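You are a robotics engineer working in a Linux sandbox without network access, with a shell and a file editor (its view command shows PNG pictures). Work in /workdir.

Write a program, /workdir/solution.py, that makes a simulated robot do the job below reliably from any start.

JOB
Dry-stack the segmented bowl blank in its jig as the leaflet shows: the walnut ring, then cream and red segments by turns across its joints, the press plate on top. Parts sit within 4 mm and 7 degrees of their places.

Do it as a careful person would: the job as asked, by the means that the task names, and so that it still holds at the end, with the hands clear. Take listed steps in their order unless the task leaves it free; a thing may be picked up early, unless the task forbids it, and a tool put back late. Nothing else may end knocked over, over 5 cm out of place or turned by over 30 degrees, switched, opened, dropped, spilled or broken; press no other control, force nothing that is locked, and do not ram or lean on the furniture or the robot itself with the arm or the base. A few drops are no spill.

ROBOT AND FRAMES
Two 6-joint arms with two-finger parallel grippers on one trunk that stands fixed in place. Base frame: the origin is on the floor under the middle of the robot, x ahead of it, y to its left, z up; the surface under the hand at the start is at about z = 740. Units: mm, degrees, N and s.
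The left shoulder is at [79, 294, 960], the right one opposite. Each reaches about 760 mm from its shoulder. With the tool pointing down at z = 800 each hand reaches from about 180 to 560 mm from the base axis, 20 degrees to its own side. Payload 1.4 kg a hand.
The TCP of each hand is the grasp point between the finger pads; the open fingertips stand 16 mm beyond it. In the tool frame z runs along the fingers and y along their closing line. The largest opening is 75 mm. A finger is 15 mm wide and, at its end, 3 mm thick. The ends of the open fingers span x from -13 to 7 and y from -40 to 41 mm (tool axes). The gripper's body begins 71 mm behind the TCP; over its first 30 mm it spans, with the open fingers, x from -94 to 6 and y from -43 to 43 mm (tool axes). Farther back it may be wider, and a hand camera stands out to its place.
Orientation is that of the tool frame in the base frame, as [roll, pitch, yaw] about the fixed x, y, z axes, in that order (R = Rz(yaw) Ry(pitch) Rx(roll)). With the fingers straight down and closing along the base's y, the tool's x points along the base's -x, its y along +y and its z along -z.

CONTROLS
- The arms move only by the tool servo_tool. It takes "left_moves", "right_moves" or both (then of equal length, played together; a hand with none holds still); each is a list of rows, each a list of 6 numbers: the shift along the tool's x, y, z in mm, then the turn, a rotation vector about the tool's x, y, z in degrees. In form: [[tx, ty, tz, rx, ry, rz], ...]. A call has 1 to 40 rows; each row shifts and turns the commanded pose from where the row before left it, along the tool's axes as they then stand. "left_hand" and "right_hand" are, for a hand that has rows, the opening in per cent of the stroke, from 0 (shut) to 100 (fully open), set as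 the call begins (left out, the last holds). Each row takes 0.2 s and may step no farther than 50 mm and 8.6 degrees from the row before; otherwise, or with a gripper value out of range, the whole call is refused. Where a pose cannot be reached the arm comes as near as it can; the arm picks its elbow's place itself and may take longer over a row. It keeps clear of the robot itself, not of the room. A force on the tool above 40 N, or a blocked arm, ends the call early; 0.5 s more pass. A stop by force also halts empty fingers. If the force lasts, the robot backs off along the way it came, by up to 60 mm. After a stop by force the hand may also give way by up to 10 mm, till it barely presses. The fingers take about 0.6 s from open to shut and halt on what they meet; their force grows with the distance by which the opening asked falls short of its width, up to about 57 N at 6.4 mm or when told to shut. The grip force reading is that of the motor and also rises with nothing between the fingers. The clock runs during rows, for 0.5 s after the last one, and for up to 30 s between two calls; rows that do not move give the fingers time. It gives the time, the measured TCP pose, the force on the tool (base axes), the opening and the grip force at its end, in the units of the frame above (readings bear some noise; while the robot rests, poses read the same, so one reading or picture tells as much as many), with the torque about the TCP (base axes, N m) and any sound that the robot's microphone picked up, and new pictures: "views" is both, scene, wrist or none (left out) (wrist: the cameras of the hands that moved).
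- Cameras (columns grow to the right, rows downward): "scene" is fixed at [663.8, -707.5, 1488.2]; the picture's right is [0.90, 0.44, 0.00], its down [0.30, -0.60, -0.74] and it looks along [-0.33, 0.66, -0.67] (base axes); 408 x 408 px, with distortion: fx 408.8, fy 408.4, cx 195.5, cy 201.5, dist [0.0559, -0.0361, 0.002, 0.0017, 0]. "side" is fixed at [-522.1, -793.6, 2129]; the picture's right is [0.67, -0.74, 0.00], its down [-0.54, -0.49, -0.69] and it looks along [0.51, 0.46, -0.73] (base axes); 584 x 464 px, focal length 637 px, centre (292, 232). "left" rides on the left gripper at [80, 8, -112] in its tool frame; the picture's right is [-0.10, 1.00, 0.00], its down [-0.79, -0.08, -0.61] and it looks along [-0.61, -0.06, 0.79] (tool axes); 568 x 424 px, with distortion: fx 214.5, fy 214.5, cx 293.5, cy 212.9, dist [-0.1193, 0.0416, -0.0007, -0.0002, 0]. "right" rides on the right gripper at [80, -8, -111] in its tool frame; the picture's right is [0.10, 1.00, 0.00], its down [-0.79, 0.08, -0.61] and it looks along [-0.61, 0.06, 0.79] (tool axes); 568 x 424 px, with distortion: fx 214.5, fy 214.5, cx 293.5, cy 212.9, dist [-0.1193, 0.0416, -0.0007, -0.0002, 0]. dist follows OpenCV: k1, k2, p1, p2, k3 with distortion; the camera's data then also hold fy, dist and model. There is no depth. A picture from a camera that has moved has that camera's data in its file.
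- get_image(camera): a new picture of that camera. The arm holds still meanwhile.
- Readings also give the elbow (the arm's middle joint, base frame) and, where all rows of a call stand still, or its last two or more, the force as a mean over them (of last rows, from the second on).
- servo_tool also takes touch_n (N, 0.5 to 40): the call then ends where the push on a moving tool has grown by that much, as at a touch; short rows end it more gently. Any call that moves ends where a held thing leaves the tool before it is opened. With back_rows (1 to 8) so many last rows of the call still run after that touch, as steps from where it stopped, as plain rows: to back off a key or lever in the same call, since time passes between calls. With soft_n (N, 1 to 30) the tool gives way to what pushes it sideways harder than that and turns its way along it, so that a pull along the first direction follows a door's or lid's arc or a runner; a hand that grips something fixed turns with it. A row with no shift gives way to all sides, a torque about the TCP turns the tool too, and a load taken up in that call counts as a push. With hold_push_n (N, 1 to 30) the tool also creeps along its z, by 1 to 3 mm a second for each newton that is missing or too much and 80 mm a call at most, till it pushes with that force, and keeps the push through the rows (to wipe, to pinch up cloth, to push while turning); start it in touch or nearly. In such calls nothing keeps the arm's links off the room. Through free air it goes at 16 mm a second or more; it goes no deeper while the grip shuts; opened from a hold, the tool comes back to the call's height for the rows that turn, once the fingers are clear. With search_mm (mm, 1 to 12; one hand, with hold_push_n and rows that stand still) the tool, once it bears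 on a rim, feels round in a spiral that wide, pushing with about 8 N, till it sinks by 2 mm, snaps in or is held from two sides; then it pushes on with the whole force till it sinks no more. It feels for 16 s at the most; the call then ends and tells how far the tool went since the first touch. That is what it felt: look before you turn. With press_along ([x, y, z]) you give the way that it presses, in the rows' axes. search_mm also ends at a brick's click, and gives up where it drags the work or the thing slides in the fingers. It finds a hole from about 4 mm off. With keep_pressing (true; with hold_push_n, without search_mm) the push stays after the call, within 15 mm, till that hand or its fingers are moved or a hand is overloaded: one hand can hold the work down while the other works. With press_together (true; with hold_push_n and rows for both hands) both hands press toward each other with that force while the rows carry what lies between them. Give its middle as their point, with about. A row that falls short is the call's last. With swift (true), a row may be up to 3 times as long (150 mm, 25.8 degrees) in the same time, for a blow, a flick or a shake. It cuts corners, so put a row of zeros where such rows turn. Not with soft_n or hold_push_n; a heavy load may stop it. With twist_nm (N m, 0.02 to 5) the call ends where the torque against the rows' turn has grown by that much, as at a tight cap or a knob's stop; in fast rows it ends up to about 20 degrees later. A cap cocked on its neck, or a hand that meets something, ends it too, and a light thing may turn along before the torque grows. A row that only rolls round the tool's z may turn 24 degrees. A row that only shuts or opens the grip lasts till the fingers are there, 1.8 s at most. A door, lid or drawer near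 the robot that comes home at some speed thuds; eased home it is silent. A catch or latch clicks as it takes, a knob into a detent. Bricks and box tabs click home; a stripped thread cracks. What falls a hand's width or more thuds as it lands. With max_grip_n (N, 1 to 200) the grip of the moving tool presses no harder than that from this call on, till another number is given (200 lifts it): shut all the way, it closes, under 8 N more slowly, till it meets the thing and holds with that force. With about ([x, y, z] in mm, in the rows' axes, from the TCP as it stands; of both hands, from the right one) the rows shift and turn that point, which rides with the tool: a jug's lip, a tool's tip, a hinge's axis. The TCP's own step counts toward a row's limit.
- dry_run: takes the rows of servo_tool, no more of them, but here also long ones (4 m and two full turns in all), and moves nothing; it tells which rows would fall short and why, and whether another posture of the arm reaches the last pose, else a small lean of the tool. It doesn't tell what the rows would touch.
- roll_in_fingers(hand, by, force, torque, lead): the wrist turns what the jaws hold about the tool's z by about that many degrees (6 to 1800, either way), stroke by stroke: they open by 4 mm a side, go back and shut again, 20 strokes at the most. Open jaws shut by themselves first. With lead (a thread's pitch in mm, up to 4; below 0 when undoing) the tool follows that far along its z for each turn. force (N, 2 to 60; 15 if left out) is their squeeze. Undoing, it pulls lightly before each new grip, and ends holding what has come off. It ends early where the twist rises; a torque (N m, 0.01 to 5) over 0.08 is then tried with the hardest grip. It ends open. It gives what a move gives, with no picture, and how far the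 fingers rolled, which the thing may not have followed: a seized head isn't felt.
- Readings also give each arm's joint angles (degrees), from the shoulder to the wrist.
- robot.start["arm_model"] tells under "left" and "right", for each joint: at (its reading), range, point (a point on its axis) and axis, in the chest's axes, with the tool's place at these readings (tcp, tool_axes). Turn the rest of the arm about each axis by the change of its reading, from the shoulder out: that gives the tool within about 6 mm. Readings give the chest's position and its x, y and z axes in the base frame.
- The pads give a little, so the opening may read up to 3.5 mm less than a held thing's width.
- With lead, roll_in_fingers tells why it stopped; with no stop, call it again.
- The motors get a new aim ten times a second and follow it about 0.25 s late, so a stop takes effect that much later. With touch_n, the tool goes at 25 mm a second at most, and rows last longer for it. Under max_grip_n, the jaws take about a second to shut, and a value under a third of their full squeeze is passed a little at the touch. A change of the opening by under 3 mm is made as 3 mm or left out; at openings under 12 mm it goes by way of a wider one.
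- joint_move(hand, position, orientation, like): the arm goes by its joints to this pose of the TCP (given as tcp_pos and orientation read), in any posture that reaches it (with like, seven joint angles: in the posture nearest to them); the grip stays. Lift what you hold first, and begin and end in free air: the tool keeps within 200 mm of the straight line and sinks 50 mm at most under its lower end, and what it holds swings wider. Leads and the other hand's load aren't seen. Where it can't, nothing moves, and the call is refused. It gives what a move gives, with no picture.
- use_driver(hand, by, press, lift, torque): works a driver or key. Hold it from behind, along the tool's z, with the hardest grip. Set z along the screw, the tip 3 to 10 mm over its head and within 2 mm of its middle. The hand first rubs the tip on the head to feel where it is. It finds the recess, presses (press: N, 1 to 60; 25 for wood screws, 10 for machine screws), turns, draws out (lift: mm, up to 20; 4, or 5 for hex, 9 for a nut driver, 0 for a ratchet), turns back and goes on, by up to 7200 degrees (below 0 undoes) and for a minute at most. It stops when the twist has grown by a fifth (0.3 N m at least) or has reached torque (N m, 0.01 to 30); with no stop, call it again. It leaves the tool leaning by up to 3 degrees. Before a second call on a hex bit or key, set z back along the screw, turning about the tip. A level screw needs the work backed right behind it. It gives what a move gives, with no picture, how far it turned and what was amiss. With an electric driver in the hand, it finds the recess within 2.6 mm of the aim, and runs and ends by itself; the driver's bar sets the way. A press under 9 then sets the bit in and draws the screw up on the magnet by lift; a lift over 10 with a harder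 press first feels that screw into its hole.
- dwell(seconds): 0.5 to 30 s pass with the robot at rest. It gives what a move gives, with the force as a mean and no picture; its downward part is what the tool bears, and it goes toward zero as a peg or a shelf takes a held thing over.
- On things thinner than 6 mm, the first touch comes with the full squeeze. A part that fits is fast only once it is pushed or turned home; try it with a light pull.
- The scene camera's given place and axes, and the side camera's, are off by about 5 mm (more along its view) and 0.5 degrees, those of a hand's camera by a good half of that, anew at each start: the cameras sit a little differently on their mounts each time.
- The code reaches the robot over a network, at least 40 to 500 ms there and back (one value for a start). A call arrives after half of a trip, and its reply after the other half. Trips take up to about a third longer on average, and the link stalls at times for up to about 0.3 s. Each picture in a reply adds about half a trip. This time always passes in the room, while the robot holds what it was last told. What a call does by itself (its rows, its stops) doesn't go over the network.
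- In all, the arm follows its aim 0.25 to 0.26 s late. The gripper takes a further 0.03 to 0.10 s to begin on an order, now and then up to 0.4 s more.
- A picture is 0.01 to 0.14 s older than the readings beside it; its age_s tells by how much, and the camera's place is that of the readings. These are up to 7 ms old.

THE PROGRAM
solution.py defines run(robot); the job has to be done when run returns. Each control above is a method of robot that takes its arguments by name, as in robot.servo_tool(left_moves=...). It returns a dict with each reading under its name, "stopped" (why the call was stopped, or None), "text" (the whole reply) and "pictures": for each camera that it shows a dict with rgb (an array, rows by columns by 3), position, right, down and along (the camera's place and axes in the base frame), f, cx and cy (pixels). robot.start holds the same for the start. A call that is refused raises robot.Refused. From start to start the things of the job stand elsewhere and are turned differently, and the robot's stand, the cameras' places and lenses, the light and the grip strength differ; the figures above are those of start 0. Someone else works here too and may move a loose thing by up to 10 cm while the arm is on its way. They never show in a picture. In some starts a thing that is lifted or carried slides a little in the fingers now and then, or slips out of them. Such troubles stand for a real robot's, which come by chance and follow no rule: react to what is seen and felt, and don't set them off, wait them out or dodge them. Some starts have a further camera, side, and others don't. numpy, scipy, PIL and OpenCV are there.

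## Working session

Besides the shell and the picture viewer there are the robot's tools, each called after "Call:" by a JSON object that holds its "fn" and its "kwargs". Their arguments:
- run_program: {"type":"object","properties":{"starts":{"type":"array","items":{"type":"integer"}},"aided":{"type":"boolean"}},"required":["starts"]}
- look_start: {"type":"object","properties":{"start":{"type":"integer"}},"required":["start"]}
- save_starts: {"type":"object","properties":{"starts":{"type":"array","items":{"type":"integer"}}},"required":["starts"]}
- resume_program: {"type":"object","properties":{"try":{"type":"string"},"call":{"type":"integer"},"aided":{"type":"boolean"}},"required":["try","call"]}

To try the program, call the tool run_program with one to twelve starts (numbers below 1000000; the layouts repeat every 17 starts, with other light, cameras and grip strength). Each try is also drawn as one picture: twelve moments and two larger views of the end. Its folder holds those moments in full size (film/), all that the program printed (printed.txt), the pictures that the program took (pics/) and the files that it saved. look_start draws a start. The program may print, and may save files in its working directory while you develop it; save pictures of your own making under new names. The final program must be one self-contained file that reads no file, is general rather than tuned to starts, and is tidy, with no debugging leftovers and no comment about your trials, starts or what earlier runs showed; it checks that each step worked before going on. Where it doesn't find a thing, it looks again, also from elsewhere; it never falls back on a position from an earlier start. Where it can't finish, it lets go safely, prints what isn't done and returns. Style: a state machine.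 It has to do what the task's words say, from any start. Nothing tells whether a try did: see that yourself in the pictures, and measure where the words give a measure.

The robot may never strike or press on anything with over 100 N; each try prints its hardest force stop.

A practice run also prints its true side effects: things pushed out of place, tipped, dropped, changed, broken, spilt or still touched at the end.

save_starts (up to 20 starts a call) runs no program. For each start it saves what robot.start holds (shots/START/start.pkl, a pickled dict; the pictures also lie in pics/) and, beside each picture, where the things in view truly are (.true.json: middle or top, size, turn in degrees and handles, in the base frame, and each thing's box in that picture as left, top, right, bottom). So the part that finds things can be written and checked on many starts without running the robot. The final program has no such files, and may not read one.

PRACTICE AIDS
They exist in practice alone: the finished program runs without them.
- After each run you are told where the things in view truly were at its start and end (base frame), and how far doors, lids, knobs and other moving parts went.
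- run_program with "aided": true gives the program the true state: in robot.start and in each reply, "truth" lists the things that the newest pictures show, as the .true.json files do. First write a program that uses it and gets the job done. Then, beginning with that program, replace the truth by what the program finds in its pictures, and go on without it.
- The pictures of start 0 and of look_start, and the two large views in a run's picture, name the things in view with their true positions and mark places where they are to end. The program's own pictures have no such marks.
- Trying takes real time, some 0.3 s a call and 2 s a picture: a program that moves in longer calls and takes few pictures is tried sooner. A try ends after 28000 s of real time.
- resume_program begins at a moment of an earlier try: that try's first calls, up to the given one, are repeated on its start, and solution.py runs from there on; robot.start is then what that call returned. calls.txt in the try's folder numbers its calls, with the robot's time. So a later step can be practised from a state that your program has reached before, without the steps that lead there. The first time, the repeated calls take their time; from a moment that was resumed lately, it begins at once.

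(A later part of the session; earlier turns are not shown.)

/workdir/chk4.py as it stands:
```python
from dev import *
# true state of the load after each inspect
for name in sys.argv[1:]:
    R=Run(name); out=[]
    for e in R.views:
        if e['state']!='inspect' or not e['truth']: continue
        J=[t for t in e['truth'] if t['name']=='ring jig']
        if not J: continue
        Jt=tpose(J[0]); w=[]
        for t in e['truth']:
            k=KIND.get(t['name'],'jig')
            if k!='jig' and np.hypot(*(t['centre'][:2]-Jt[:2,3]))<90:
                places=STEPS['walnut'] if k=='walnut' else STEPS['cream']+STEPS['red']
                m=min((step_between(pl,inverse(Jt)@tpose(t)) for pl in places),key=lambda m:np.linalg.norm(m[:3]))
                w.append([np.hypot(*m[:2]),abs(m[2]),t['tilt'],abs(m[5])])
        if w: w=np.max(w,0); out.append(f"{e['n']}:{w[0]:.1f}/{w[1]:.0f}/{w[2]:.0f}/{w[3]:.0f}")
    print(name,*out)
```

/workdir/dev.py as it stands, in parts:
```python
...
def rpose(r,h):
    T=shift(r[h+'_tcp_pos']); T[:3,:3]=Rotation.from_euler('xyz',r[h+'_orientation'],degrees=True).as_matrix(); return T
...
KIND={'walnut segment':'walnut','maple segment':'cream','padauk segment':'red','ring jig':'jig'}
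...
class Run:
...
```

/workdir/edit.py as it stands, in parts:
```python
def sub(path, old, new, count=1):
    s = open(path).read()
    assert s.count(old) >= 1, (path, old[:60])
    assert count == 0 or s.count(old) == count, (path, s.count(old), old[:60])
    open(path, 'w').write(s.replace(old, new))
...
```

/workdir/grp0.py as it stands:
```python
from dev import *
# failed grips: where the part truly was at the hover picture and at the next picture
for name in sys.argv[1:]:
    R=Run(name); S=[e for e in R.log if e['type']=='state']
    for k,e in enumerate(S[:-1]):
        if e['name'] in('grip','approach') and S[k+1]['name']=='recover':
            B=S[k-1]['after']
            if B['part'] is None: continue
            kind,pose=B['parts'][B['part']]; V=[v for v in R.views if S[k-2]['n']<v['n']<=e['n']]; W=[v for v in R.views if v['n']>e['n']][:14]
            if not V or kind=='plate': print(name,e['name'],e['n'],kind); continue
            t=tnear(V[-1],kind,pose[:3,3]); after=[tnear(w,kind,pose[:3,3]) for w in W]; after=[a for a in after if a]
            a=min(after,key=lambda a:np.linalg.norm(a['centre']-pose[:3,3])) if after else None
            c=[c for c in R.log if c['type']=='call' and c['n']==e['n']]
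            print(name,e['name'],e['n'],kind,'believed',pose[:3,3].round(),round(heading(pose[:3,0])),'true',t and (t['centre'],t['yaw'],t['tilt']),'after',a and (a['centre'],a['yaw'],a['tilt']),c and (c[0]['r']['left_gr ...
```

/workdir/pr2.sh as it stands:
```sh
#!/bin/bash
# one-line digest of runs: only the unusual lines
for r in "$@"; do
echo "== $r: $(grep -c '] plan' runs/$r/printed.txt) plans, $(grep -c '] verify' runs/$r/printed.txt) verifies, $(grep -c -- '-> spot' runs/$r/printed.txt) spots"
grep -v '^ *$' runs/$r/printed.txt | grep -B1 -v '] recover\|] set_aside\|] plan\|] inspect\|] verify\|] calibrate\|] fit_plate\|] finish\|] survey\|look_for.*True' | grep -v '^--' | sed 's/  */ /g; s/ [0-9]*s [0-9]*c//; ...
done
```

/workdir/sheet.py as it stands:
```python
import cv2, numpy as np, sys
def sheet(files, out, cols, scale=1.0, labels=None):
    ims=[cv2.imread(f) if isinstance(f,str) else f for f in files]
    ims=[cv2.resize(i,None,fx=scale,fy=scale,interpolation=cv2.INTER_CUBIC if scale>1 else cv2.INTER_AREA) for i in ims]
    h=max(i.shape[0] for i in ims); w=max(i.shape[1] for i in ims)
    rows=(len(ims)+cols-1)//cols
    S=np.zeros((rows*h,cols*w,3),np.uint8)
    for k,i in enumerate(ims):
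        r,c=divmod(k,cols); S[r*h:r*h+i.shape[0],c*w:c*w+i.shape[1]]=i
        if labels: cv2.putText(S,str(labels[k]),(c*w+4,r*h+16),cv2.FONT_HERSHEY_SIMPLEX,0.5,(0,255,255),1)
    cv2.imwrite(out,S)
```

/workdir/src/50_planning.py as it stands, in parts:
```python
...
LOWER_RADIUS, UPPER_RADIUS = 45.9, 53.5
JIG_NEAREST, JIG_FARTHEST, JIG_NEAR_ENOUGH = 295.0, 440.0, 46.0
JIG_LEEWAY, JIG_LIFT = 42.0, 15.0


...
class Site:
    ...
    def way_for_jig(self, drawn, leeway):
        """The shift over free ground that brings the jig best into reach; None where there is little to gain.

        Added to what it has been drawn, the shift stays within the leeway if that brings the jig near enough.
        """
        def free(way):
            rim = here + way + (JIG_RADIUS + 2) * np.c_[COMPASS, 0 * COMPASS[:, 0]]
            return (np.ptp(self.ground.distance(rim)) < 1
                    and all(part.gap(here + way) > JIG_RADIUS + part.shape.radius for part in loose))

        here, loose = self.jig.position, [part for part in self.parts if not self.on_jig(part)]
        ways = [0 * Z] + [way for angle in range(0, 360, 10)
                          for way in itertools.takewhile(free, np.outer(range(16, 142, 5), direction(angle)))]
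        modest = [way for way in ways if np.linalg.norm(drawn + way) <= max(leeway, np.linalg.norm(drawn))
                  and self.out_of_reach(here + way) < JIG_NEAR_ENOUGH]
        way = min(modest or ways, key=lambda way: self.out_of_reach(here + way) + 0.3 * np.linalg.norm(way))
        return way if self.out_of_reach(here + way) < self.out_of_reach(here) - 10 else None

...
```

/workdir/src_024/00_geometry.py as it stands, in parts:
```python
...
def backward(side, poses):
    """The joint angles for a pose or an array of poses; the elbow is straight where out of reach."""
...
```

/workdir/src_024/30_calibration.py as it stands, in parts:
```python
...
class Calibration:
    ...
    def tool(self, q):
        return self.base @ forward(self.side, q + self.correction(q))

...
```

```bash
cd /workdir; ./pr2.sh 025_start{30,47,64,81,67,20,37,61} | cut -c1-150; python far1.py 025_start{30,47,64,81,67,20,37,61}
```

```text
== 025_start30: 25 plans, 8 verifies, 6 spots
[53] plan jig [505.3 30.4 766.3] tilt 0 left cost 1.3 lean 10 -> spot [469.8 50.9 766.3]
[68] draw_jig [505.3 30.4] -> [469.8 50.9] at [471.8 49.2 766.5]
[217] plan walnut [376.9 377. 758.3] tilt 0 left cost 2.8 lean 10 -> jig [32.5 32.5 9. ]
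grip: the fingers do not hold the walnut part
[762] plan red [584.3 -344.5 758.3] tilt 0 right cost 16.4 lean 40 -> jig [49.4 -20.5 27. ]
fit_segment: the jig is not where it was
[918] verify None worst [2.3 1. 0.6 1.1]
The blank is stacked and the press plate is on.
== 025_start47: 26 plans, 12 verifies, 6 spots
[53] plan jig [504.2 30.9 765.9] tilt 0 left cost 1.3 lean 10 -> spot [468.7 51.4 765.9]
[68] draw_jig [504.2 30.9] -> [468.7 51.4] at [470.7 49.2 766.6]
[1008] verify None worst [1.5 0.9 0.7 1.4]
The blank is stacked and the press plate is on.
== 025_start64: 28 plans, 13 verifies, 6 spots
[53] plan jig [505.6 29.1 769.3] tilt 0 left cost 1.4 lean 10 -> spot [470.1 49.6 769.3]
[68] draw_jig [505.6 29.1] -> [470.1 49.6] at [471.8 46.9 766.4]
[154] plan walnut [477. 244.8 751.2] tilt 3 left cost 3.3 lean 0 -> jig [-32.5 32.5 9. ]
grip: the fingers do not hold the walnut part
[796] plan red [584.2 -345.1 758.7] tilt 0 right cost 16.3 lean 40 -> jig [49.4 -20.5 27. ]
fit_segment: the jig is not where it was
[851] plan red [362.6 -14.3 749.7] tilt 0 right cost 16.3 lean 40 -> jig [49.4 -20.5 27. ]
fit_segment: the jig is not where it was
[906] plan red [338. 40.6 749.7] tilt 0 right cost 17.0 lean 40 -> jig [49.4 -20.5 27. ]
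fit_segment: the jig is not where it was
[960] plan red [363.4 -21. 749.7] tilt 0 right cost 16.7 lean 40 -> jig [49.4 -20.5 27. ]
fit_segment: the jig is not where it was
[1014] plan jig [476.4 45.1 767.6] tilt 0 left cost 0.8 lean 0 -> spot [448.4 93.6 767.6]
[1030] draw_jig [476.4 45.1] -> [448.4 93.6] at [450.8 92.7 766.8]
[1127] verify None worst [2.1 1.4 1.5 1.1]
The blank is stacked and the press plate is on.
== 025_start81: 25 plans, 11 verifies, 4 spots
[53] plan jig [532.3 -14.6 764.5] tilt 0 right cost 3.2 lean 30 -> spot [423.3 -54.2 764.5]
[74] draw_jig [532.3 -14.6] -> [423.3 -54.2] at [423. -53.1 765.1]
[1026] verify None worst [1.7 1.2 0.6 1.3]
The blank is stacked and the press plate is on.
== 025_start67: 23 plans, 11 verifies, 6 spots
[54] plan jig [480. 19.7 765.3] tilt 0 left cost 0.8 lean 10 -> spot [444.5 40.2 765.3]
[70] draw_jig [480. 19.7] -> [444.5 40.2] at [444.6 41. 765.6]
[875] verify None worst [1.7 0.9 0.5 1. ]
The blank is stacked and the press plate is on.
== 025_start20: 24 plans, 8 verifies, 6 spots
[509] plan cream [308. -55.1 758. ] tilt 0 left cost 1.9 lean 10 -> jig [49.4 20.5 27. ]
grip: the fingers do not hold the cream part
[864] verify None worst [1.9 1. 0.7 0.8]
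The blank is stacked and the press plate is on.
== 025_start37: 22 plans, 6 verifies, 4 spots
[122] plan walnut [415.2 365. 757.6] tilt 0 left cost 1.2 lean 0 -> jig [-32.5 -32.5 9. ]
grip: the fingers do not hold the walnut part
[787] verify None worst [1.8 1.2 0.5 2. ]
The blank is stacked and the press plate is on.
== 025_start61: 23 plans, 12 verifies, 4 spots
[53] plan jig [454.3 0.8 765.2] tilt 0 left cost 0.7 lean 0 -> spot [422.9 27.2 765.2]
[68] draw_jig [454.3 0.8] -> [422.9 27.2] at [425.4 25.8 764.8]
[904] verify None worst [2.1 1.5 0.9 2.5]
The blank is stacked and the press plate is on.
0 330 14 q2 121 calls 17.0 ok 1.00 miss mean 0.91 max 2.2
330 380 14 q2 105 calls 17.4 ok 1.00 miss mean 0.68 max 1.5
380 420 10 q2 89 calls 18.6 ok 1.00 miss mean 0.72 max 1.4
420 450 21 q2 72 calls 18.1 ok 1.00 miss mean 0.91 max 1.7
450 475 18 q2 63 calls 18.4 ok 1.00 miss mean 0.96 max 1.8
475 495 25 q2 60 calls 20.6 ok 1.00 miss mean 1.15 max 2.5
495 520 23 q2 52 calls 21.6 ok 1.00 miss mean 1.11 max 3.6
520 600 17 q2 55 calls 15.9 ok 0.71 miss mean 1.41 max 3.1
```

```bash
cd /workdir && python grp0.py 025_start{30,64,20,37}; python chk4.py 025_start{30,47,64,81,67,20,37,61} | awk '{print $1, $(NF-3), $(NF-2), $(NF-1), $NF}'; grep -h "plan .*-> jig" runs/025_start{47,81,67}/printed.txt | awk '{for(i=1;i<=NF;i++) if($i=="cost" && $(i+1)>6) print}' | cut -c1-130
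```

```text
025_start30 grip 224 walnut believed [377. 377. 757.] 84 true ([377.0, 375.0, 758.0], -96.0, 0) after ([374.0, 440.0, 758.0], -95.0, 0) (0.0, 0.0)
025_start64 grip 164 walnut believed [476. 248. 755.] 86 true ([475.0, 245.0, 758.0], -93.0, 0) after ([415.0, 229.0, 758.0], 36.0, 0) (0.0, 0.0)
025_start20 grip 518 cream believed [308. -55. 760.] 95 true ([309.0, -56.0, 758.0], -84.0, 0) after ([323.0, -152.0, 758.0], -85.0, 0) (0.0, 40.0)
025_start37 grip 131 walnut believed [415. 363. 756.] -169 true ([415.0, 362.0, 758.0], 12.0, 0) after ([330.0, 357.0, 758.0], 6.0, 0) (0.0, 0.0)
025_start30 791:3.0/1/0/1 834:3.0/1/0/1 872:3.0/1/0/1 911:3.0/1/0/1
025_start47 905:2.0/0/0/2 925:2.0/0/0/2 962:2.0/0/0/2 1001:2.0/0/0/2
025_start64 935:2.4/1/0/1 989:2.4/1/0/1 1082:2.6/1/0/2 1118:2.6/1/0/2
025_start81 892:1.8/1/0/1 940:1.8/1/0/1 983:1.8/1/0/1 1019:1.8/1/0/1
025_start67 776:2.6/1/0/1 793:2.6/1/0/1 836:2.2/1/0/1 868:2.2/1/0/1
025_start20 769:1.9/0/0/1 787:1.9/0/0/1 823:1.9/0/0/1 856:1.9/1/0/1
025_start37 696:1.2/1/0/2 714:1.2/1/0/2 748:1.2/1/0/2 779:1.2/1/0/2
025_start61 804:2.4/1/0/3 828:2.4/1/0/3 865:2.4/1/0/3 897:3.4/1/0/3
[275 593s 126c] plan walnut [374.5 441.9 758.4] tilt 0 left cost 6.2 lean 20 -> jig [45.9  0.   9. ]
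[314 664s 128c] plan walnut [548.1 210.4 758.4] tilt 0 left cost 6.4 lean 20 -> jig [  0.  -45.9   9. ]
[373 783s 136c] plan walnut [346.1  35.1 748.7] tilt 0 right cost 10.3 lean 20 -> jig [ 32.5 -32.5   9. ]
[811 1724s 222c] plan red [345.8  28.2 748.6] tilt 0 left cost 6.9 lean 20 -> jig [ 49.4 -20.5  27. ]
[862 1841s 231c] plan red [528.3  37.1 793.2] tilt 1 left cost 8.8 lean 20 -> jig [ 49.4 -20.5  27. ]
[359 669s 114c] plan walnut [589.2 183.9 758.1] tilt 0 left cost 6.2 lean 20 -> jig [ -0.  -45.9   9. ]
```

```bash
cd /workdir && ls runs/025_start61 runs/025_start61/film | head -40; cat rel0.py; python rel0.py 025_start61 780 905 | cut -c1-260; grep -A6 "do not hold" runs/025_start{30,64}/printed.txt | cut -c1-140 | grep -E "plan|hold"
```

```text
runs/025_start61:
calls.txt
film
film.png
log.pkl
pics
printed.txt
solution.py

runs/025_start61/film:
00_0s.png
01_57s.png
02_107s.png
03_201s.png
04_316s.png
05_443s.png
06_672s.png
07_872s.png
08_1078s.png
09_1328s.png
10_1556s.png
11_1872s.png
from dev import *
# true miss of each part in the jig (tangential, radial) at each view
R=Run(sys.argv[1]); a,b=int(sys.argv[2]),int(sys.argv[3]); last=None
for e in R.views:
    if not a<=e['n']<=b or not e['truth']: continue
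    J=[t for t in e['truth'] if t['name']=='ring jig']
    if not J: continue
    Jt=tpose(J[0]); w=[]
    for t in e['truth']:
        k=KIND.get(t['name'])
        if k and k!='jig' and np.hypot(*(t['centre'][:2]-Jt[:2,3]))<90:
            places=STEPS['walnut'] if k=='walnut' else STEPS['cream']+STEPS['red']
            ms=[step_between(np.eye(4),inverse(Jt@pl)@tpose(t)) for pl in places]
            i=int(np.argmin([np.linalg.norm(m[:3]) for m in ms])); w.append((k!='walnut',round(heading(places[i][:3,3])%360),ms[i]))
    s=' '.join(f"{'u' if u else 'w'}{h}:{m[0]:.0f},{m[1]:.0f}" for u,h,m in sorted(w,key=lambda x:x[:2]))
    if s!=last: print(e['n'],e['state'][:5],J[0]['centre'][:2],f"{heading(Jt[:3,0]):.0f}",s)
    last=s
785 carry [427.0, 24.0] 110 w0:0,1 w45:1,1 w90:2,-1 w135:1,-1 w180:-0,-0 w225:-1,-0 w270:-2,1 w315:-1,1 u23:1,-0 u68:1,-1 u112:-0,-0 u158:-2,0 u202:-2,-0 u292:2,-1 u338:1,2
789 fit_s [427.0, 24.0] 110 w0:0,1 w45:1,1 w90:2,-1 w135:1,-0 w180:-0,-0 w225:-1,-0 w270:-2,1 w315:-1,1 u23:1,-0 u68:1,-1 u112:-1,13 u158:-2,0 u202:-2,-0 u292:2,-1 u338:1,2
791 fit_s [427.0, 24.0] 110 w0:0,1 w45:1,1 w90:2,-1 w135:1,-0 w180:-0,-0 w225:-1,-0 w270:-2,1 w315:-1,1 u23:1,-0 u68:1,-1 u112:-1,12 u158:-2,0 u202:-2,-0 u292:2,-1 u338:1,2
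795 fit_s [427.0, 24.0] 110 w0:0,1 w45:1,1 w90:2,-1 w135:1,-0 w180:-0,-0 w225:-1,-0 w270:-2,1 w315:-1,1 u23:1,-0 u68:1,-1 u112:-1,0 u158:-2,0 u202:-2,-0 u292:2,-1 u338:1,2
804 inspe [427.0, 24.0] 110 w0:0,1 w45:1,1 w90:2,-1 w135:1,-0 w180:-0,-0 w225:-1,-0 w270:-2,1 w315:-1,1 u23:1,-0 u68:1,-1 u112:-1,-1 u158:-2,0 u202:-2,-0 u292:2,-1 u338:1,2
848 fit_s [427.0, 24.0] 110 w0:0,1 w45:1,1 w90:2,-1 w135:1,-0 w180:-0,-0 w225:-1,-0 w270:-2,1 w315:-1,1 u23:1,-0 u68:1,-1 u112:-1,-1 u158:-2,0 u202:-2,-0 u292:1,-0 u338:1,2
856 fit_s [427.0, 24.0] 110 w0:0,1 w45:1,1 w90:2,-1 w135:1,-0 w180:-0,-0 w225:-1,-0 w270:-2,1 w315:-1,1 u23:1,-0 u68:1,-1 u112:-1,-1 u158:-2,0 u202:-2,-0 u292:-0,-0 u338:1,2
865 inspe [427.0, 24.0] 110 w0:0,1 w45:1,1 w90:2,-1 w135:1,-0 w180:-0,-0 w225:-1,-0 w270:-2,1 w315:-1,1 u23:1,-0 u68:1,-1 u112:-1,-1 u158:-2,0 u202:-1,0 u292:-0,-0 u338:1,2
897 inspe [427.0, 24.0] 110 w0:0,1 w45:1,1 w90:2,-1 w135:1,-0 w180:-0,-0 w225:-1,-0 w270:-2,1 w315:-1,1 u23:1,-0 u68:1,-1 u112:-2,-0 u158:-3,0 u202:-2,1 u292:-0,-0 u338:1,2
runs/025_start30/printed.txt:grip: the fingers do not hold the walnut part
runs/025_start30/printed.txt-[258 594s 173c] plan walnut [386.6 291.1 758.3] tilt 0 left cost 2.8 lean 10 -> jig [32.5 32.5  9. ]
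runs/025_start30/printed.txt-[296 691s 175c] plan walnut [372.7 441.9 758.3] tilt 0 left cost 6.5 lean 20 -> jig [45.9  0.   9. ]
runs/025_start64/printed.txt:grip: the fingers do not hold the walnut part
runs/025_start64/printed.txt-[198 506s 238c] plan walnut [555.3 298.4 751.2] tilt 3 left cost 3.7 lean 0 -> jig [-32.5  32.5   9. ]
runs/025_start64/printed.txt-[232 598s 241c] plan walnut [376.5 377.4 758.7] tilt 0 left cost 1.7 lean 0 -> jig [ 0.  45.9  9. ]
```

```bash
cd /workdir && cat > plt0.py <<'E'
from dev import *
# shift of the upper ring by the plate's placing
for name in sys.argv[1:]:
    try: R=Run(name)
    except Exception: continue
    S=[e for e in R.log if e['type']=='state' and e['name']=='fit_plate']
    if not S: continue
    n=S[-1]['n']
    a=[v for v in R.views if v['n']<=n and v['state'] in('carry','fit_plate') and v['truth']][-1]; b=[v for v in R.views if v['n']>n and v['truth']][0]
    d=[]
    for t in a['truth']:
        if KIND.get(t['name']) in('cream','red') and abs(t['centre'][2]-793)<3:
            u=min((u for u in b['truth'] if u['name']==t['name']),key=lambda u:np.linalg.norm(np.array(u['centre'])-t['centre']),default=None)
            if u is not None and np.linalg.norm(np.array(u['centre'])-t['centre'])<12: d.append(np.array(u['centre'])[:2]-t['centre'][:2])
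    C=[c for c in R.log if c['type']=='call' and a['n']<c['n']<=n]; h=a['arm']
    P=[R.cal[h].tool(backward(R.cal[h].side,rpose(c['r'],h)))[:3,3] for c in C]
    if d: d=np.array(d); print(name,len(d),'mean',d.mean(0),'max %.1f'%np.hypot(*d.T).max(),'F',[np.round(c['r'][h+'_force']).astype(int).tolist() for c in C[-2:]],'tcp',P[-2]-a['tool'][:3,3],P[-1]-a['tool'][:3,3])
E
python plt0.py $(ls runs | grep -E '^0(20|21|24|25)_')
```

```text
020_start11 7 mean [0.14 0.  ] max 1.0 F [[-1, 0, 3], [-1, 1, 1]] tcp [ -0.05   0.51 -20.45] [ -0.05   0.31 -20.05]
020_start14 7 mean [0.43 0.  ] max 1.0 F [[4, -2, 3], [-1, 0, -1]] tcp [ -0.95   0.22 -20.5 ] [ -1.05   0.01 -20.33]
020_start17 7 mean [0. 0.] max 0.0 F [[-3, 1, 2], [0, 0, 0]] tcp [  0.3   -0.56 -20.07] [  0.51  -0.06 -19.77]
020_start27 7 mean [0.14 0.  ] max 1.0 F [[-4, 4, 1], [2, -1, 0]] tcp [  0.16   0.18 -19.71] [  0.85   0.56 -19.32]
020_start30 7 mean [0.14 0.  ] max 1.0 F [[1, -1, 2], [1, -1, 0]] tcp [ -0.08   0.34 -19.51] [  0.12   0.43 -19.21]
020_start33 7 mean [0. 0.] max 0.0 F [[4, -6, 4], [0, -4, 1]] tcp [  1.38   0.9  -21.29] [  1.48   1.2  -20.99]
020_start4 7 mean [0. 0.] max 0.0 F [[0, -1, 3], [-1, 0, 0]] tcp [  0.63  -0.08 -20.46] [  0.72   0.22 -20.16]
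021_start13 7 mean [0. 0.] max 0.0 F [[-1, 0, 2], [1, -1, -1]] tcp [  0.58   0.78 -18.87] [  0.48   0.58 -18.47]
021_start16 7 mean [ 0.   -0.14] max 1.0 F [[-3, 2, 0], [-5, 3, -1]] tcp [ -0.12   0.15 -21.95] [ -0.23   0.64 -21.54]
021_start18 7 mean [0. 0.] max 0.0 F [[-1, 1, 1], [1, -1, 0]] tcp [  0.09   0.45 -20.3 ] [  0.4    0.94 -19.89]
021_start31 7 mean [0.14 0.  ] max 1.0 F [[5, -4, 2], [2, -1, 0]] tcp [ -0.39   0.31 -21.52] [ -0.49   0.2  -21.31]
021_start34 7 mean [0.57 0.  ] max 1.0 F [[4, -1, 1], [2, -1, 0]] tcp [  0.78  -0.31 -20.2 ] [  0.78  -0.31 -20.  ]
021_start44 7 mean [0. 0.] max 0.0 F [[4, -5, 2], [3, -3, 2]] tcp [  0.58   0.5  -21.07] [  0.38   0.4  -20.78]
021_start47 7 mean [0. 0.] max 0.0 F [[0, 0, 2], [1, 0, 1]] tcp [  0.33  -0.35 -21.2 ] [  0.82   0.14 -20.9 ]
021_start50 7 mean [0.14 0.14] max 1.0 F [[-3, 5, 0], [2, -4, 0]] tcp [  1.89   0.72 -20.33] [  2.1    0.32 -19.84]
024_start13 7 mean [0.29 0.  ] max 1.0 F [[0, 0, 2], [-2, 0, 0]] tcp [  0.36   0.05 -21.98] [  0.36  -0.06 -21.58]
024_start16 7 mean [0. 0.] max 0.0 F [[3, -4, 3], [0, -2, 0]] tcp [  0.7   -0.01 -19.81] [  0.89   0.48 -19.51]
024_start19 7 mean [0. 0.] max 0.0 F [[2, -2, 2], [1, 0, 1]] tcp [ -0.5   -1.01 -23.23] [ -0.5   -1.11 -22.94]
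024_start20 8 mean [0. 0.] max 0.0 F [[-1, 0, 3], [-2, 1, -1]] tcp [  0.13   0.1  -20.89] [ -0.07   0.2  -20.59]
024_start21 7 mean [0.43 0.14] max 1.0 F [[-2, 1, 1], [0, 0, 1]] tcp [ -0.84  -0.15 -20.84] [ -0.55   0.34 -20.44]
024_start44 7 mean [0.14 0.  ] max 1.0 F [[0, -1, 1], [-1, 2, -1]] tcp [ -0.37  -0.99 -19.58] [ -0.47  -0.89 -19.38]
024_start47 7 mean [0.   0.14] max 1.0 F [[1, 0, 1], [-1, 0, 0]] tcp [  0.44  -0.67 -21.21] [  0.44  -0.57 -20.91]
024_start50 7 mean [0. 0.] max 0.0 F [[1, 0, 2], [-1, 1, 0]] tcp [ -0.49   0.39 -22.87] [ -0.4    0.68 -22.57]
025_start20 8 mean [ 0.   -0.12] max 1.0 F [[-3, 2, 2], [-3, 2, -1]] tcp [  0.35  -0.35 -22.35] [  0.06  -0.54 -22.06]
025_start30 7 mean [0.29 0.14] max 1.0 F [[1, 0, 2], [-1, 1, 0]] tcp [  0.39  -0.16 -21.49] [  0.29  -0.36 -21.19]
025_start37 7 mean [0. 0.] max 0.0 F [[3, 0, 2], [2, 0, 0]] tcp [  0.37  -0.9  -20.96] [  0.28  -1.1  -20.66]
025_start47 7 mean [0. 0.] max 0.0 F [[-1, 0, 1], [-1, 1, -1]] tcp [  0.81   0.   -20.11] [  1.11   0.5  -19.81]
025_start61 7 mean [ 0.29 -0.14] max 1.0 F [[-3, 3, 0], [3, -1, 0]] tcp [ -0.14   0.39 -20.63] [  0.07   0.38 -20.13]
025_start64 7 mean [0. 0.] max 0.0 F [[-2, 0, 2], [0, -1, 0]] tcp [ -0.7   -0.4  -19.35] [ -0.69  -0.4  -19.05]
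025_start67 7 mean [0. 0.] max 0.0 F [[-2, 2, 1], [7, -6, 2]] tcp [ -0.16  -0.41 -19.89] [  0.23  -0.32 -19.33]
025_start81 7 mean [ 0.14 -0.14] max 1.0 F [[3, -7, 3], [0, -1, 0]] tcp [  1.32   0.05 -21.01] [  1.31   0.04 -20.71]
```

```bash
cd /workdir && python - <<'E'
from edit import *
sub(P,"JIG_NEAREST, JIG_FARTHEST, JIG_NEAR_ENOUGH = 295.0, 440.0, 46.0\nJIG_LEEWAY, JIG_LIFT = 42.0, 15.0\n","JIG_NEAREST, JIG_FARTHEST, JIG_NEAR_ENOUGH = 295.0, 440.0, 42.0\nJIG_LEEWAY, JIG_LIFT = 49.5, 15.0\n")
sub(P,"range(16, 142, 5)","range(14, 140, 5)")
E
cat src/20_vision.py src/30_calibration.py
```

```text
# ---------------------------------------------------------------- pictures

WORKPLACE = np.array([[130.0, -560.0], [720.0, 700.0]])
CELL = 3.0
GRID = np.dstack(np.meshgrid(*(np.arange(low, high, CELL) for low, high in WORKPLACE.T), indexing='ij'))
FAINT_EDGE = 0.07
JOINT = 2.0  # between like parts that lie nearer than this, no edge need show


def ramp(value, start, end):
    return np.clip((value - start) / (end - start), 0, 1)


def disc(radius):
    return cv2.getStructuringElement(cv2.MORPH_ELLIPSE, (2 * radius + 1,) * 2)


class Lens:
    def __init__(self, picture):
        self.focal = np.array([picture['f'], picture.get('fy', picture['f'])])
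        self.centre = np.array([picture['cx'], picture['cy']])
        self.distortion = np.array(picture.get('dist', np.zeros(5)), float)
        self.height, self.width = picture['rgb'].shape[:2]
        pixels = np.dstack(np.meshgrid(np.arange(self.width), np.arange(self.height)))
        flat = (pixels - self.centre) / self.focal
        for _ in range(30):
            flat += 0.6 * (pixels - self.pixels(np.dstack([flat, np.ones(flat.shape[:2])]))) / self.focal
        self.rays = np.dstack([flat, np.ones(flat.shape[:2])])

    def pixels(self, points):
        """Where points, given in the camera's frame, show."""
        x, y = np.moveaxis(points[..., :2] / np.maximum(points[..., 2:], 1e-3), -1, 0).clip(-3, 3)
        k1, k2, p1, p2, k3 = self.distortion
        r = x * x + y * y
        gain = 1 + r * (k1 + r * (k2 + r * k3))
        return self.centre + self.focal * np.stack([x * gain + 2 * p1 * x * y + p2 * (r + 2 * x * x),
                                                    y * gain + p1 * (r + 2 * y * y) + 2 * p2 * x * y], -1)


def sample(image, pixels):
    """The image's values at fractional pixel places."""
    flat = pixels.reshape(len(pixels), -1, 2).astype(np.float32)
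    values = cv2.remap(image, flat, None, cv2.INTER_LINEAR, borderMode=cv2.BORDER_REPLICATE)
    return values.reshape(pixels.shape[:-1] + image.shape[2:])


class View:
    """A hand camera's picture, with the camera's place and how well each pixel matches each tint."""

    def __init__(self, rgb, lens, tool, mount, opening, table):
        self.lens, self.tool, self.table = lens, tool, table
        self.pose = tool @ mount
        self.eye = self.pose[:3, 3]
        self.image = np.log(rgb.astype(np.float32) + 12)
        hand = np.zeros(rgb.shape[:2], np.uint8)
        for solid in finger_solids(opening) + PALM:
            outline = lens.pixels(carry(inverse(mount), solid)).clip(-2000, 2000)
            cv2.fillConvexPoly(hand, cv2.convexHull(outline.round().astype(np.int32)), 1)
        self.unobstructed = cv2.dilate(hand, disc(3)) == 0
        self.unobstructed[:3] = self.unobstructed[-3:] = False
        self.unobstructed[:, :3] = self.unobstructed[:, -3:] = False
        self.rays = (lens.rays @ self.pose[:3, :3].T).astype(np.float32)
        x, y = np.moveaxis(self.level(BEAM[1, 2]), -1, 0)
        self.unobstructed &= (x > BEAM[1, 0] + 2) | (np.abs(y) > BEAM[1, 1] + 2)
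        ground = self.level(table)
        self.workplace = self.unobstructed & np.all((ground > WORKPLACE[0]) & (ground < WORKPLACE[1]), -1)
        self.tints = self.classify()
        self.blurred = {}

    def level(self, height):
        """Where each pixel's ray comes down to this height."""
        drop = max(self.eye[2] - height, 0)
        return self.eye[:2] + self.rays[..., :2] * (drop / np.maximum(-self.rays[..., 2:], 1e-3))

    def classify(self):
        """Colours are taken relative to the table's wood, which cancels light and colour cast."""
        r, g, b = cv2.split(cv2.GaussianBlur(self.image, (0, 0), 0.7))
        redness, yellowness, light = r - g, g - b, g
        wood = self.workplace & (r - b > 0.3) & (r - b < 1.0) & (redness < 0.4) & (redness > 0.05) & (light > 4.3)
        if wood.sum() < 200:
            wood = self.unobstructed
        redness, yellowness, light = (channel - np.median(channel[wood]) for channel in (redness, yellowness, light))
        hue = redness + yellowness
        print_strokes = cv2.morphologyEx(light, cv2.MORPH_BLACKHAT, disc(4))
        return {
            'fence': ramp(redness, 0.08, 0.2) * ramp(yellowness, 0.02, 0.15) * ramp(light, -1.0, -0.7),
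            'white': ramp(yellowness, -0.17, -0.23) * ramp(light, 0.0, 0.2),
            'tray': ramp(redness, -0.12, -0.18) * ramp(light, 0.2, 0.0) * ramp(light, -1.2, -0.9),
            'walnut': ramp(redness, -0.06, 0.0) * ramp(redness, 0.35, 0.25) * ramp(light, 0.2, 0.0) * np.maximum(
                ramp(redness - yellowness, 0.06, 0.13), ramp(light, -0.7, -1.0) * ramp(redness, 0.0, 0.06)),
            'red': ramp(redness, 0.25, 0.4) * ramp(redness - yellowness, 0.2, 0.4),
            'cream': ramp(hue, -0.05, -0.11) * ramp(hue - 0.15 * light, -0.5, -0.4) * ramp(yellowness, -0.22, -0.17)
            * ramp(light, -1.0, -0.7) * ramp(print_strokes, 0.2, 0.1),
            'plate': ramp(light, -0.05, 0.3) * ramp(hue, -0.22, -0.14),
            'table': ramp(np.hypot(redness, yellowness), 0.09, 0.05) * ramp(np.abs(light), 0.6, 0.45),
            'plain': np.zeros_like(light),
        }

    def correct(self, change):
        """Takes the camera to have been elsewhere by this much."""
        self.tool, self.pose = change @ self.tool, change @ self.pose
        self.eye, self.rays = self.pose[:3, 3], self.rays @ change[:3, :3].T

    def project(self, points):
        return self.lens.pixels((points - self.eye) @ self.pose[:3, :3])

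    def shows(self, pixels):
        column, row = np.moveaxis(pixels.round().astype(int), -1, 0)
        return self.unobstructed[row.clip(0, self.lens.height - 1), column.clip(0, self.lens.width - 1)]

    def shows_all(self, points):
        return ((points - self.eye) @ self.pose[:3, 2]).min() > 10 and self.shows(self.project(points)).all()

    def overhead(self, layer, height):
        """A layer of the picture as seen from above on a level plane, and where that is in view."""
        points = np.dstack([GRID, np.full(GRID.shape[:2], height)])
        pixels = self.project(points)
        return sample(layer, pixels), self.shows(pixels) & (unit(points - self.eye) @ self.pose[:3, 2] > 0.4)

    def smooth(self, name, blur):
        """A tint, or for 'edges' the tensor of the colour gradients, blurred."""
        if (name, blur) not in self.blurred:
            if name == 'edges':
                dx, dy = (cv2.Sobel(self.image, -1, *order, scale=1 / 8) for order in ((1, 0), (0, 1)))
                layer = np.dstack([(dx * dx).sum(-1), (2 * dx * dy).sum(-1), (dy * dy).sum(-1)])
                layer /= layer[..., :1] + layer[..., 2:] + FAINT_EDGE ** 2
            else:
                layer = self.tints[name].astype(np.float32)
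            self.blurred[name, blur] = cv2.GaussianBlur(layer, (0, 0), blur)
        return self.blurred[name, blur]


# ----------------------------------------------------------- shape fitting

class Outline:
    """The pieces of a shape's edges that a view shows, and how they move when its pose does."""

    def __init__(self, view, shape, pose, others):
        eye = carry(inverse(pose), view.eye)
        sight = eye - shape.points
        scale = view.lens.focal[0] / np.linalg.norm(sight, axis=1)
        facing = np.stack([(unit(sight) * n).sum(1) for n in (shape.normals, shape.others)])
        breadth = facing * shape.spans * scale
        border = facing.min(0) <= 0
        chosen = np.flatnonzero(facing.max(0) > 0)
        points = carry(pose, shape.points[chosen])
        keep = view.shows(view.project(points))
        if len(shape.solids) > 1:
            keep &= ~shape.hides(shape.points[chosen], eye, -0.7)
        afloat = points + 2 * unit(view.eye - points)
        for other in others:
            back = inverse(other.pose)
            keep &= ~other.shape.hides(carry(back, afloat), carry(back, view.eye), 0.5)
            if other.shape is shape:
                keep &= other.distance(points) > JOINT
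        chosen, points = chosen[keep], points[keep]
        self.count = len(chosen)
        self.border, self.tints = border[chosen], shape.tints[chosen]
        self.pixels = view.project(points)
        gradient = np.stack([view.project(points + 0.1 * axis) - self.pixels for axis in (X, Y, Z)], -1) / 0.1
        self.along = unit(np.einsum('nij,nj->ni', gradient, shape.tangents[chosen] @ pose[:3, :3].T))
        outward = np.einsum('nij,nj->ni', gradient, (shape.normals + shape.others)[chosen] @ pose[:3, :3].T)
        self.across = self.along[:, ::-1] * [-1, 1]
        self.across *= np.where((self.across * outward).sum(1) < 0, -1, 1)[:, None]
        arms = np.radians(points - pose[:3, 3])
        self.motion = np.concatenate([gradient, np.cross(arms[:, None], gradient)], -1)
        narrow = np.where(border, breadth.max(0), breadth.min(0))[chosen]
        self.noise = 0.35 + np.where(narrow < 3, 0.6 * narrow, 0)

    def match(self, view, steps, blur):
        """For each trial step of the pose, how well edges and tints agree with the picture."""
        pixels = self.pixels[:, None] + np.einsum('nik,sk->nsi', self.motion, steps)
        x, y = self.across.T
        tensor = sample(view.smooth('edges', blur), pixels)
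        score = np.einsum('nsk,nk->ns', tensor, np.c_[x * x, x * y, y * y] - 0.25 * np.array([1, 0, 1]))
        gap = (1 + blur) * self.across[:, None]
        for tint in set(self.tints):
            these = (self.tints == tint) & self.border
            if these.any():
                layer = view.smooth(tint, blur)
                score[these] += sample(layer, (pixels - gap)[these]) - sample(layer, (pixels + gap)[these])
        return score.mean(0)

    def offsets(self, view, reach):
        """How far across each piece the best edge of the picture lies, and how clear it is."""
        places = np.arange(-reach - 1.0, reach + 1.1, 0.25)
        pixels = (self.pixels[:, None, None] + places[:, None, None] * self.across[:, None, None]
                  + np.array([-1.5, -0.5, 0.5, 1.5])[:, None] * self.along[:, None, None])
        profile = sample(view.image, pixels).mean(2)
        profile = np.exp(profile / 2)
        strength = np.linalg.norm(profile[:, 6:] - profile[:, :-6], axis=-1) / profile.mean((1, 2))[:, None] / 0.75
        before, here, after = strength[:, :-2], strength[:, 1:-1], strength[:, 2:]
        places = places[4:-4]
        worth = (here >= before) * (here > after) * here / (here + 2 * FAINT_EDGE) * np.exp(-(places / reach) ** 2)
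        best = (np.arange(self.count), worth.argmax(1))
        curve = np.minimum(before[best] - 2 * here[best] + after[best], -1e-6)
        offset = places[best[1]] + 0.125 * np.clip((before[best] - after[best]) / curve, -2, 2)
        return offset, ramp(here[best], 0.4 * FAINT_EDGE, 1.5 * FAINT_EDGE) * (worth[best] > 0)


class Fit:
    def __init__(self, pose, covariance, support=0.0, count=0, information=None):
        self.pose, self.covariance, self.information = pose, covariance, information
        self.support, self.count = support, count


FEWEST_PIECES = 8
TRIALS = np.random.default_rng(0).standard_normal((500, 6))
TRIALS = np.vstack([np.zeros(6), TRIALS, -TRIALS])


def search(view, shape, prior, covariance, others=()):
    """A rough pose: the best of many drawn round the prior one, in ever narrower rounds."""
    pose, scatter, stiffness = prior, covariance, np.linalg.inv(covariance)
    for _ in range(6):
        outline = Outline(view, shape, pose, others)
        if outline.count < FEWEST_PIECES:
            break
        width = np.sqrt(np.einsum('nik,kl,nil->', outline.motion, scatter, outline.motion) / outline.count / 2)
        steps = TRIALS @ np.linalg.cholesky(scatter).T
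        total = steps + step_between(prior, pose)
        score = (outline.match(view, steps, 3.0 if width > 6 else 1.6 if width > 2.5 else 0.8)
                 - 0.008 * np.einsum('sk,kl,sl->s', total, stiffness, total))
        best = steps[np.argsort(-score)[:30]]
        pose, scatter = moved(pose, best[:10].mean(0)), np.cov(best.T) + 0.05 * scatter
        if width < 1.5:
            break
    return pose


def refine(view, shape, pose, prior, covariance, others=()):
    """Draws the shape's edges onto the picture's and weighs that against the prior pose."""
    stiffness = np.linalg.inv(covariance)
    for reach in (3.0, 2.5, 2.0, 1.5, 1.5):
        outline = Outline(view, shape, pose, others)
        if outline.count < FEWEST_PIECES:
            return Fit(prior, covariance, count=outline.count)
        offset, clearness = outline.offsets(view, reach)
        rows = np.einsum('ni,nik->nk', outline.across, outline.motion)
        pull, step = stiffness @ step_between(pose, prior), np.zeros(6)
        for _ in range(3):
            miss = offset - rows @ step
            weight = clearness / outline.noise ** 2 / (1 + (miss / (0.4 * reach)) ** 2) ** 2
            information = rows.T @ (rows * weight[:, None])
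            step = np.linalg.solve(information + stiffness, rows.T @ (weight * offset) + pull)
        pose = moved(pose, step)
    support = np.mean(clearness * ramp(np.abs(miss) / outline.noise, 3.5, 1.5))
    return Fit(pose, np.linalg.inv(information + stiffness), support, outline.count, information)


def locate(view, shape, prior, covariance, others=()):
    return refine(view, shape, search(view, shape, prior, covariance, others), prior, covariance, others)


# ------------------------------------------------------------- calibration

NOMINAL_TABLE = 740.0
JOINT_PLAY = np.array([0.14, 0.06, 0.06, 0.08, 0.08, 0.08])


class Calibration:
    """How an arm and its camera truly lie.

    The values are the joints' offsets (6), the error of the TCP at a middle
    pose (3), the tilt of the arm's base (2) and the error of the camera's mount (6).
    """

    TYPICAL = np.r_[0, 0.75, 0.15, np.zeros(7), -0.65, np.zeros(6)]
    DEVIATIONS = np.array([0.5, 0.4, 0.6, 2.5, 2.5, 2.5, 2, 2, 2, 0.3, 0.3, 2.5, 2.5, 2.5, 0.25, 0.25, 0.15])

    def __init__(self, side, given_mount):
        self.side, self.given_mount = side, given_mount
        self.middle = hand_pose([400, 300 * side, 820], 0)
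        self.middle_joints = backward(side, self.middle)
        self.mount_prior = np.zeros(6), np.diag(1 / self.DEVIATIONS[11:])
        self.adopt(self.TYPICAL)

    def adopt(self, values):
        self.values = values.copy()
        self.mount = moved(self.given_mount, values[11:])
        self.base = turn([*values[9:11], 0])
        self.base[:3, 3] = self.middle[:3, 3] + values[6:9] - self.tool(self.middle_joints)[:3, 3]

    def correction(self, q):
        """The joints' offsets, and the sag of the wrist under the gripper's weight."""
        sag = np.zeros_like(q)
        sag[..., 3] = 0.5 * np.sin(np.radians(q[..., 1:4].sum(-1)))
        sag[..., 4] = 0.38 * np.cos(np.radians(q[..., 4]))
        return self.values[:6] + sag

    def tool(self, q):
        return self.base @ forward(self.side, q + self.correction(q))

    def joints(self, poses):
        """The joint readings at which the tool truly has these poses."""
        true = backward(self.side, inverse(self.base) @ poses)
        return true - self.correction(true - self.correction(true))

    def prior_residuals(self):
        mean, root = self.mount_prior
        return np.r_[((self.values - self.TYPICAL) / self.DEVIATIONS)[:11], root @ (self.values[11:] - mean)]

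    def jacobian(self, q, ahead=np.eye(4)):
        """How a frame that rides on the tool moves for a degree of each joint."""
        here = self.tool(q) @ ahead
        return np.array([step_between(here, self.tool(q + 0.01 * e) @ ahead) / 0.01 for e in np.eye(6)]).T


class Sighting:
    """The jig's pose before one arm's camera."""

    def __init__(self, calibration, q, view, fit):
        self.calibration, self.q = calibration, q
        self.jig = inverse(view.pose) @ fit.pose
        play = calibration.jacobian(q, calibration.mount @ self.jig) * JOINT_PLAY
        doubt = np.linalg.inv(fit.information + 1e-4 * np.eye(6)) + play @ play.T + spread(.2, .2, .4, .1, .1, .1)
        self.root = np.linalg.inv(np.linalg.cholesky(doubt))

    @property
    def pose(self):
        return self.calibration.tool(self.q) @ self.calibration.mount @ self.jig


def tempered(residuals, limit):
    return residuals / np.sqrt(1 + np.sum(residuals ** 2, -1, keepdims=True) / limit ** 2)


def calibrate(calibrations, sightings):
    """Makes the jig lie level and, unless it was moved, in one place. Returns the table's height."""
    size = len(Calibration.DEVIATIONS)
    first_place = 2 * size + 1

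    def residuals(unknowns, slack):
        for k, calibration in enumerate(calibrations):
            calibration.adopt(unknowns[k * size:(k + 1) * size])
        table, places = unknowns[2 * size], unknowns[first_place:].reshape(-1, 3)
        misses = [s.root @ step_between(shift([x, y, table + JIG_HEIGHT]) @ turn(yaw * Z), s.pose)
                  for s, (x, y, yaw) in zip(sightings, places)]
        return np.concatenate([*(c.prior_residuals() for c in calibrations), [(table - NOMINAL_TABLE) / 2],
                               tempered(np.array(misses), 6 + 10 * slack).ravel(),
                               tempered(np.diff(places, axis=0) / slack, 5).ravel()])

    poses = [s.pose for s in sightings]
    yaws = np.unwrap([heading(pose[:3, 0]) for pose in poses], period=360)
    unknowns = np.concatenate([*(c.values for c in calibrations), [NOMINAL_TABLE],
                               *([*pose[:2, 3], yaw] for pose, yaw in zip(poses, yaws))])
    for slack in (4.0, 1.0, 0.3):
        unknowns = least_squares(residuals, unknowns, args=(slack,), max_nfev=6, x_scale='jac').x
    residuals(unknowns, slack)
    return unknowns[2 * size]
```

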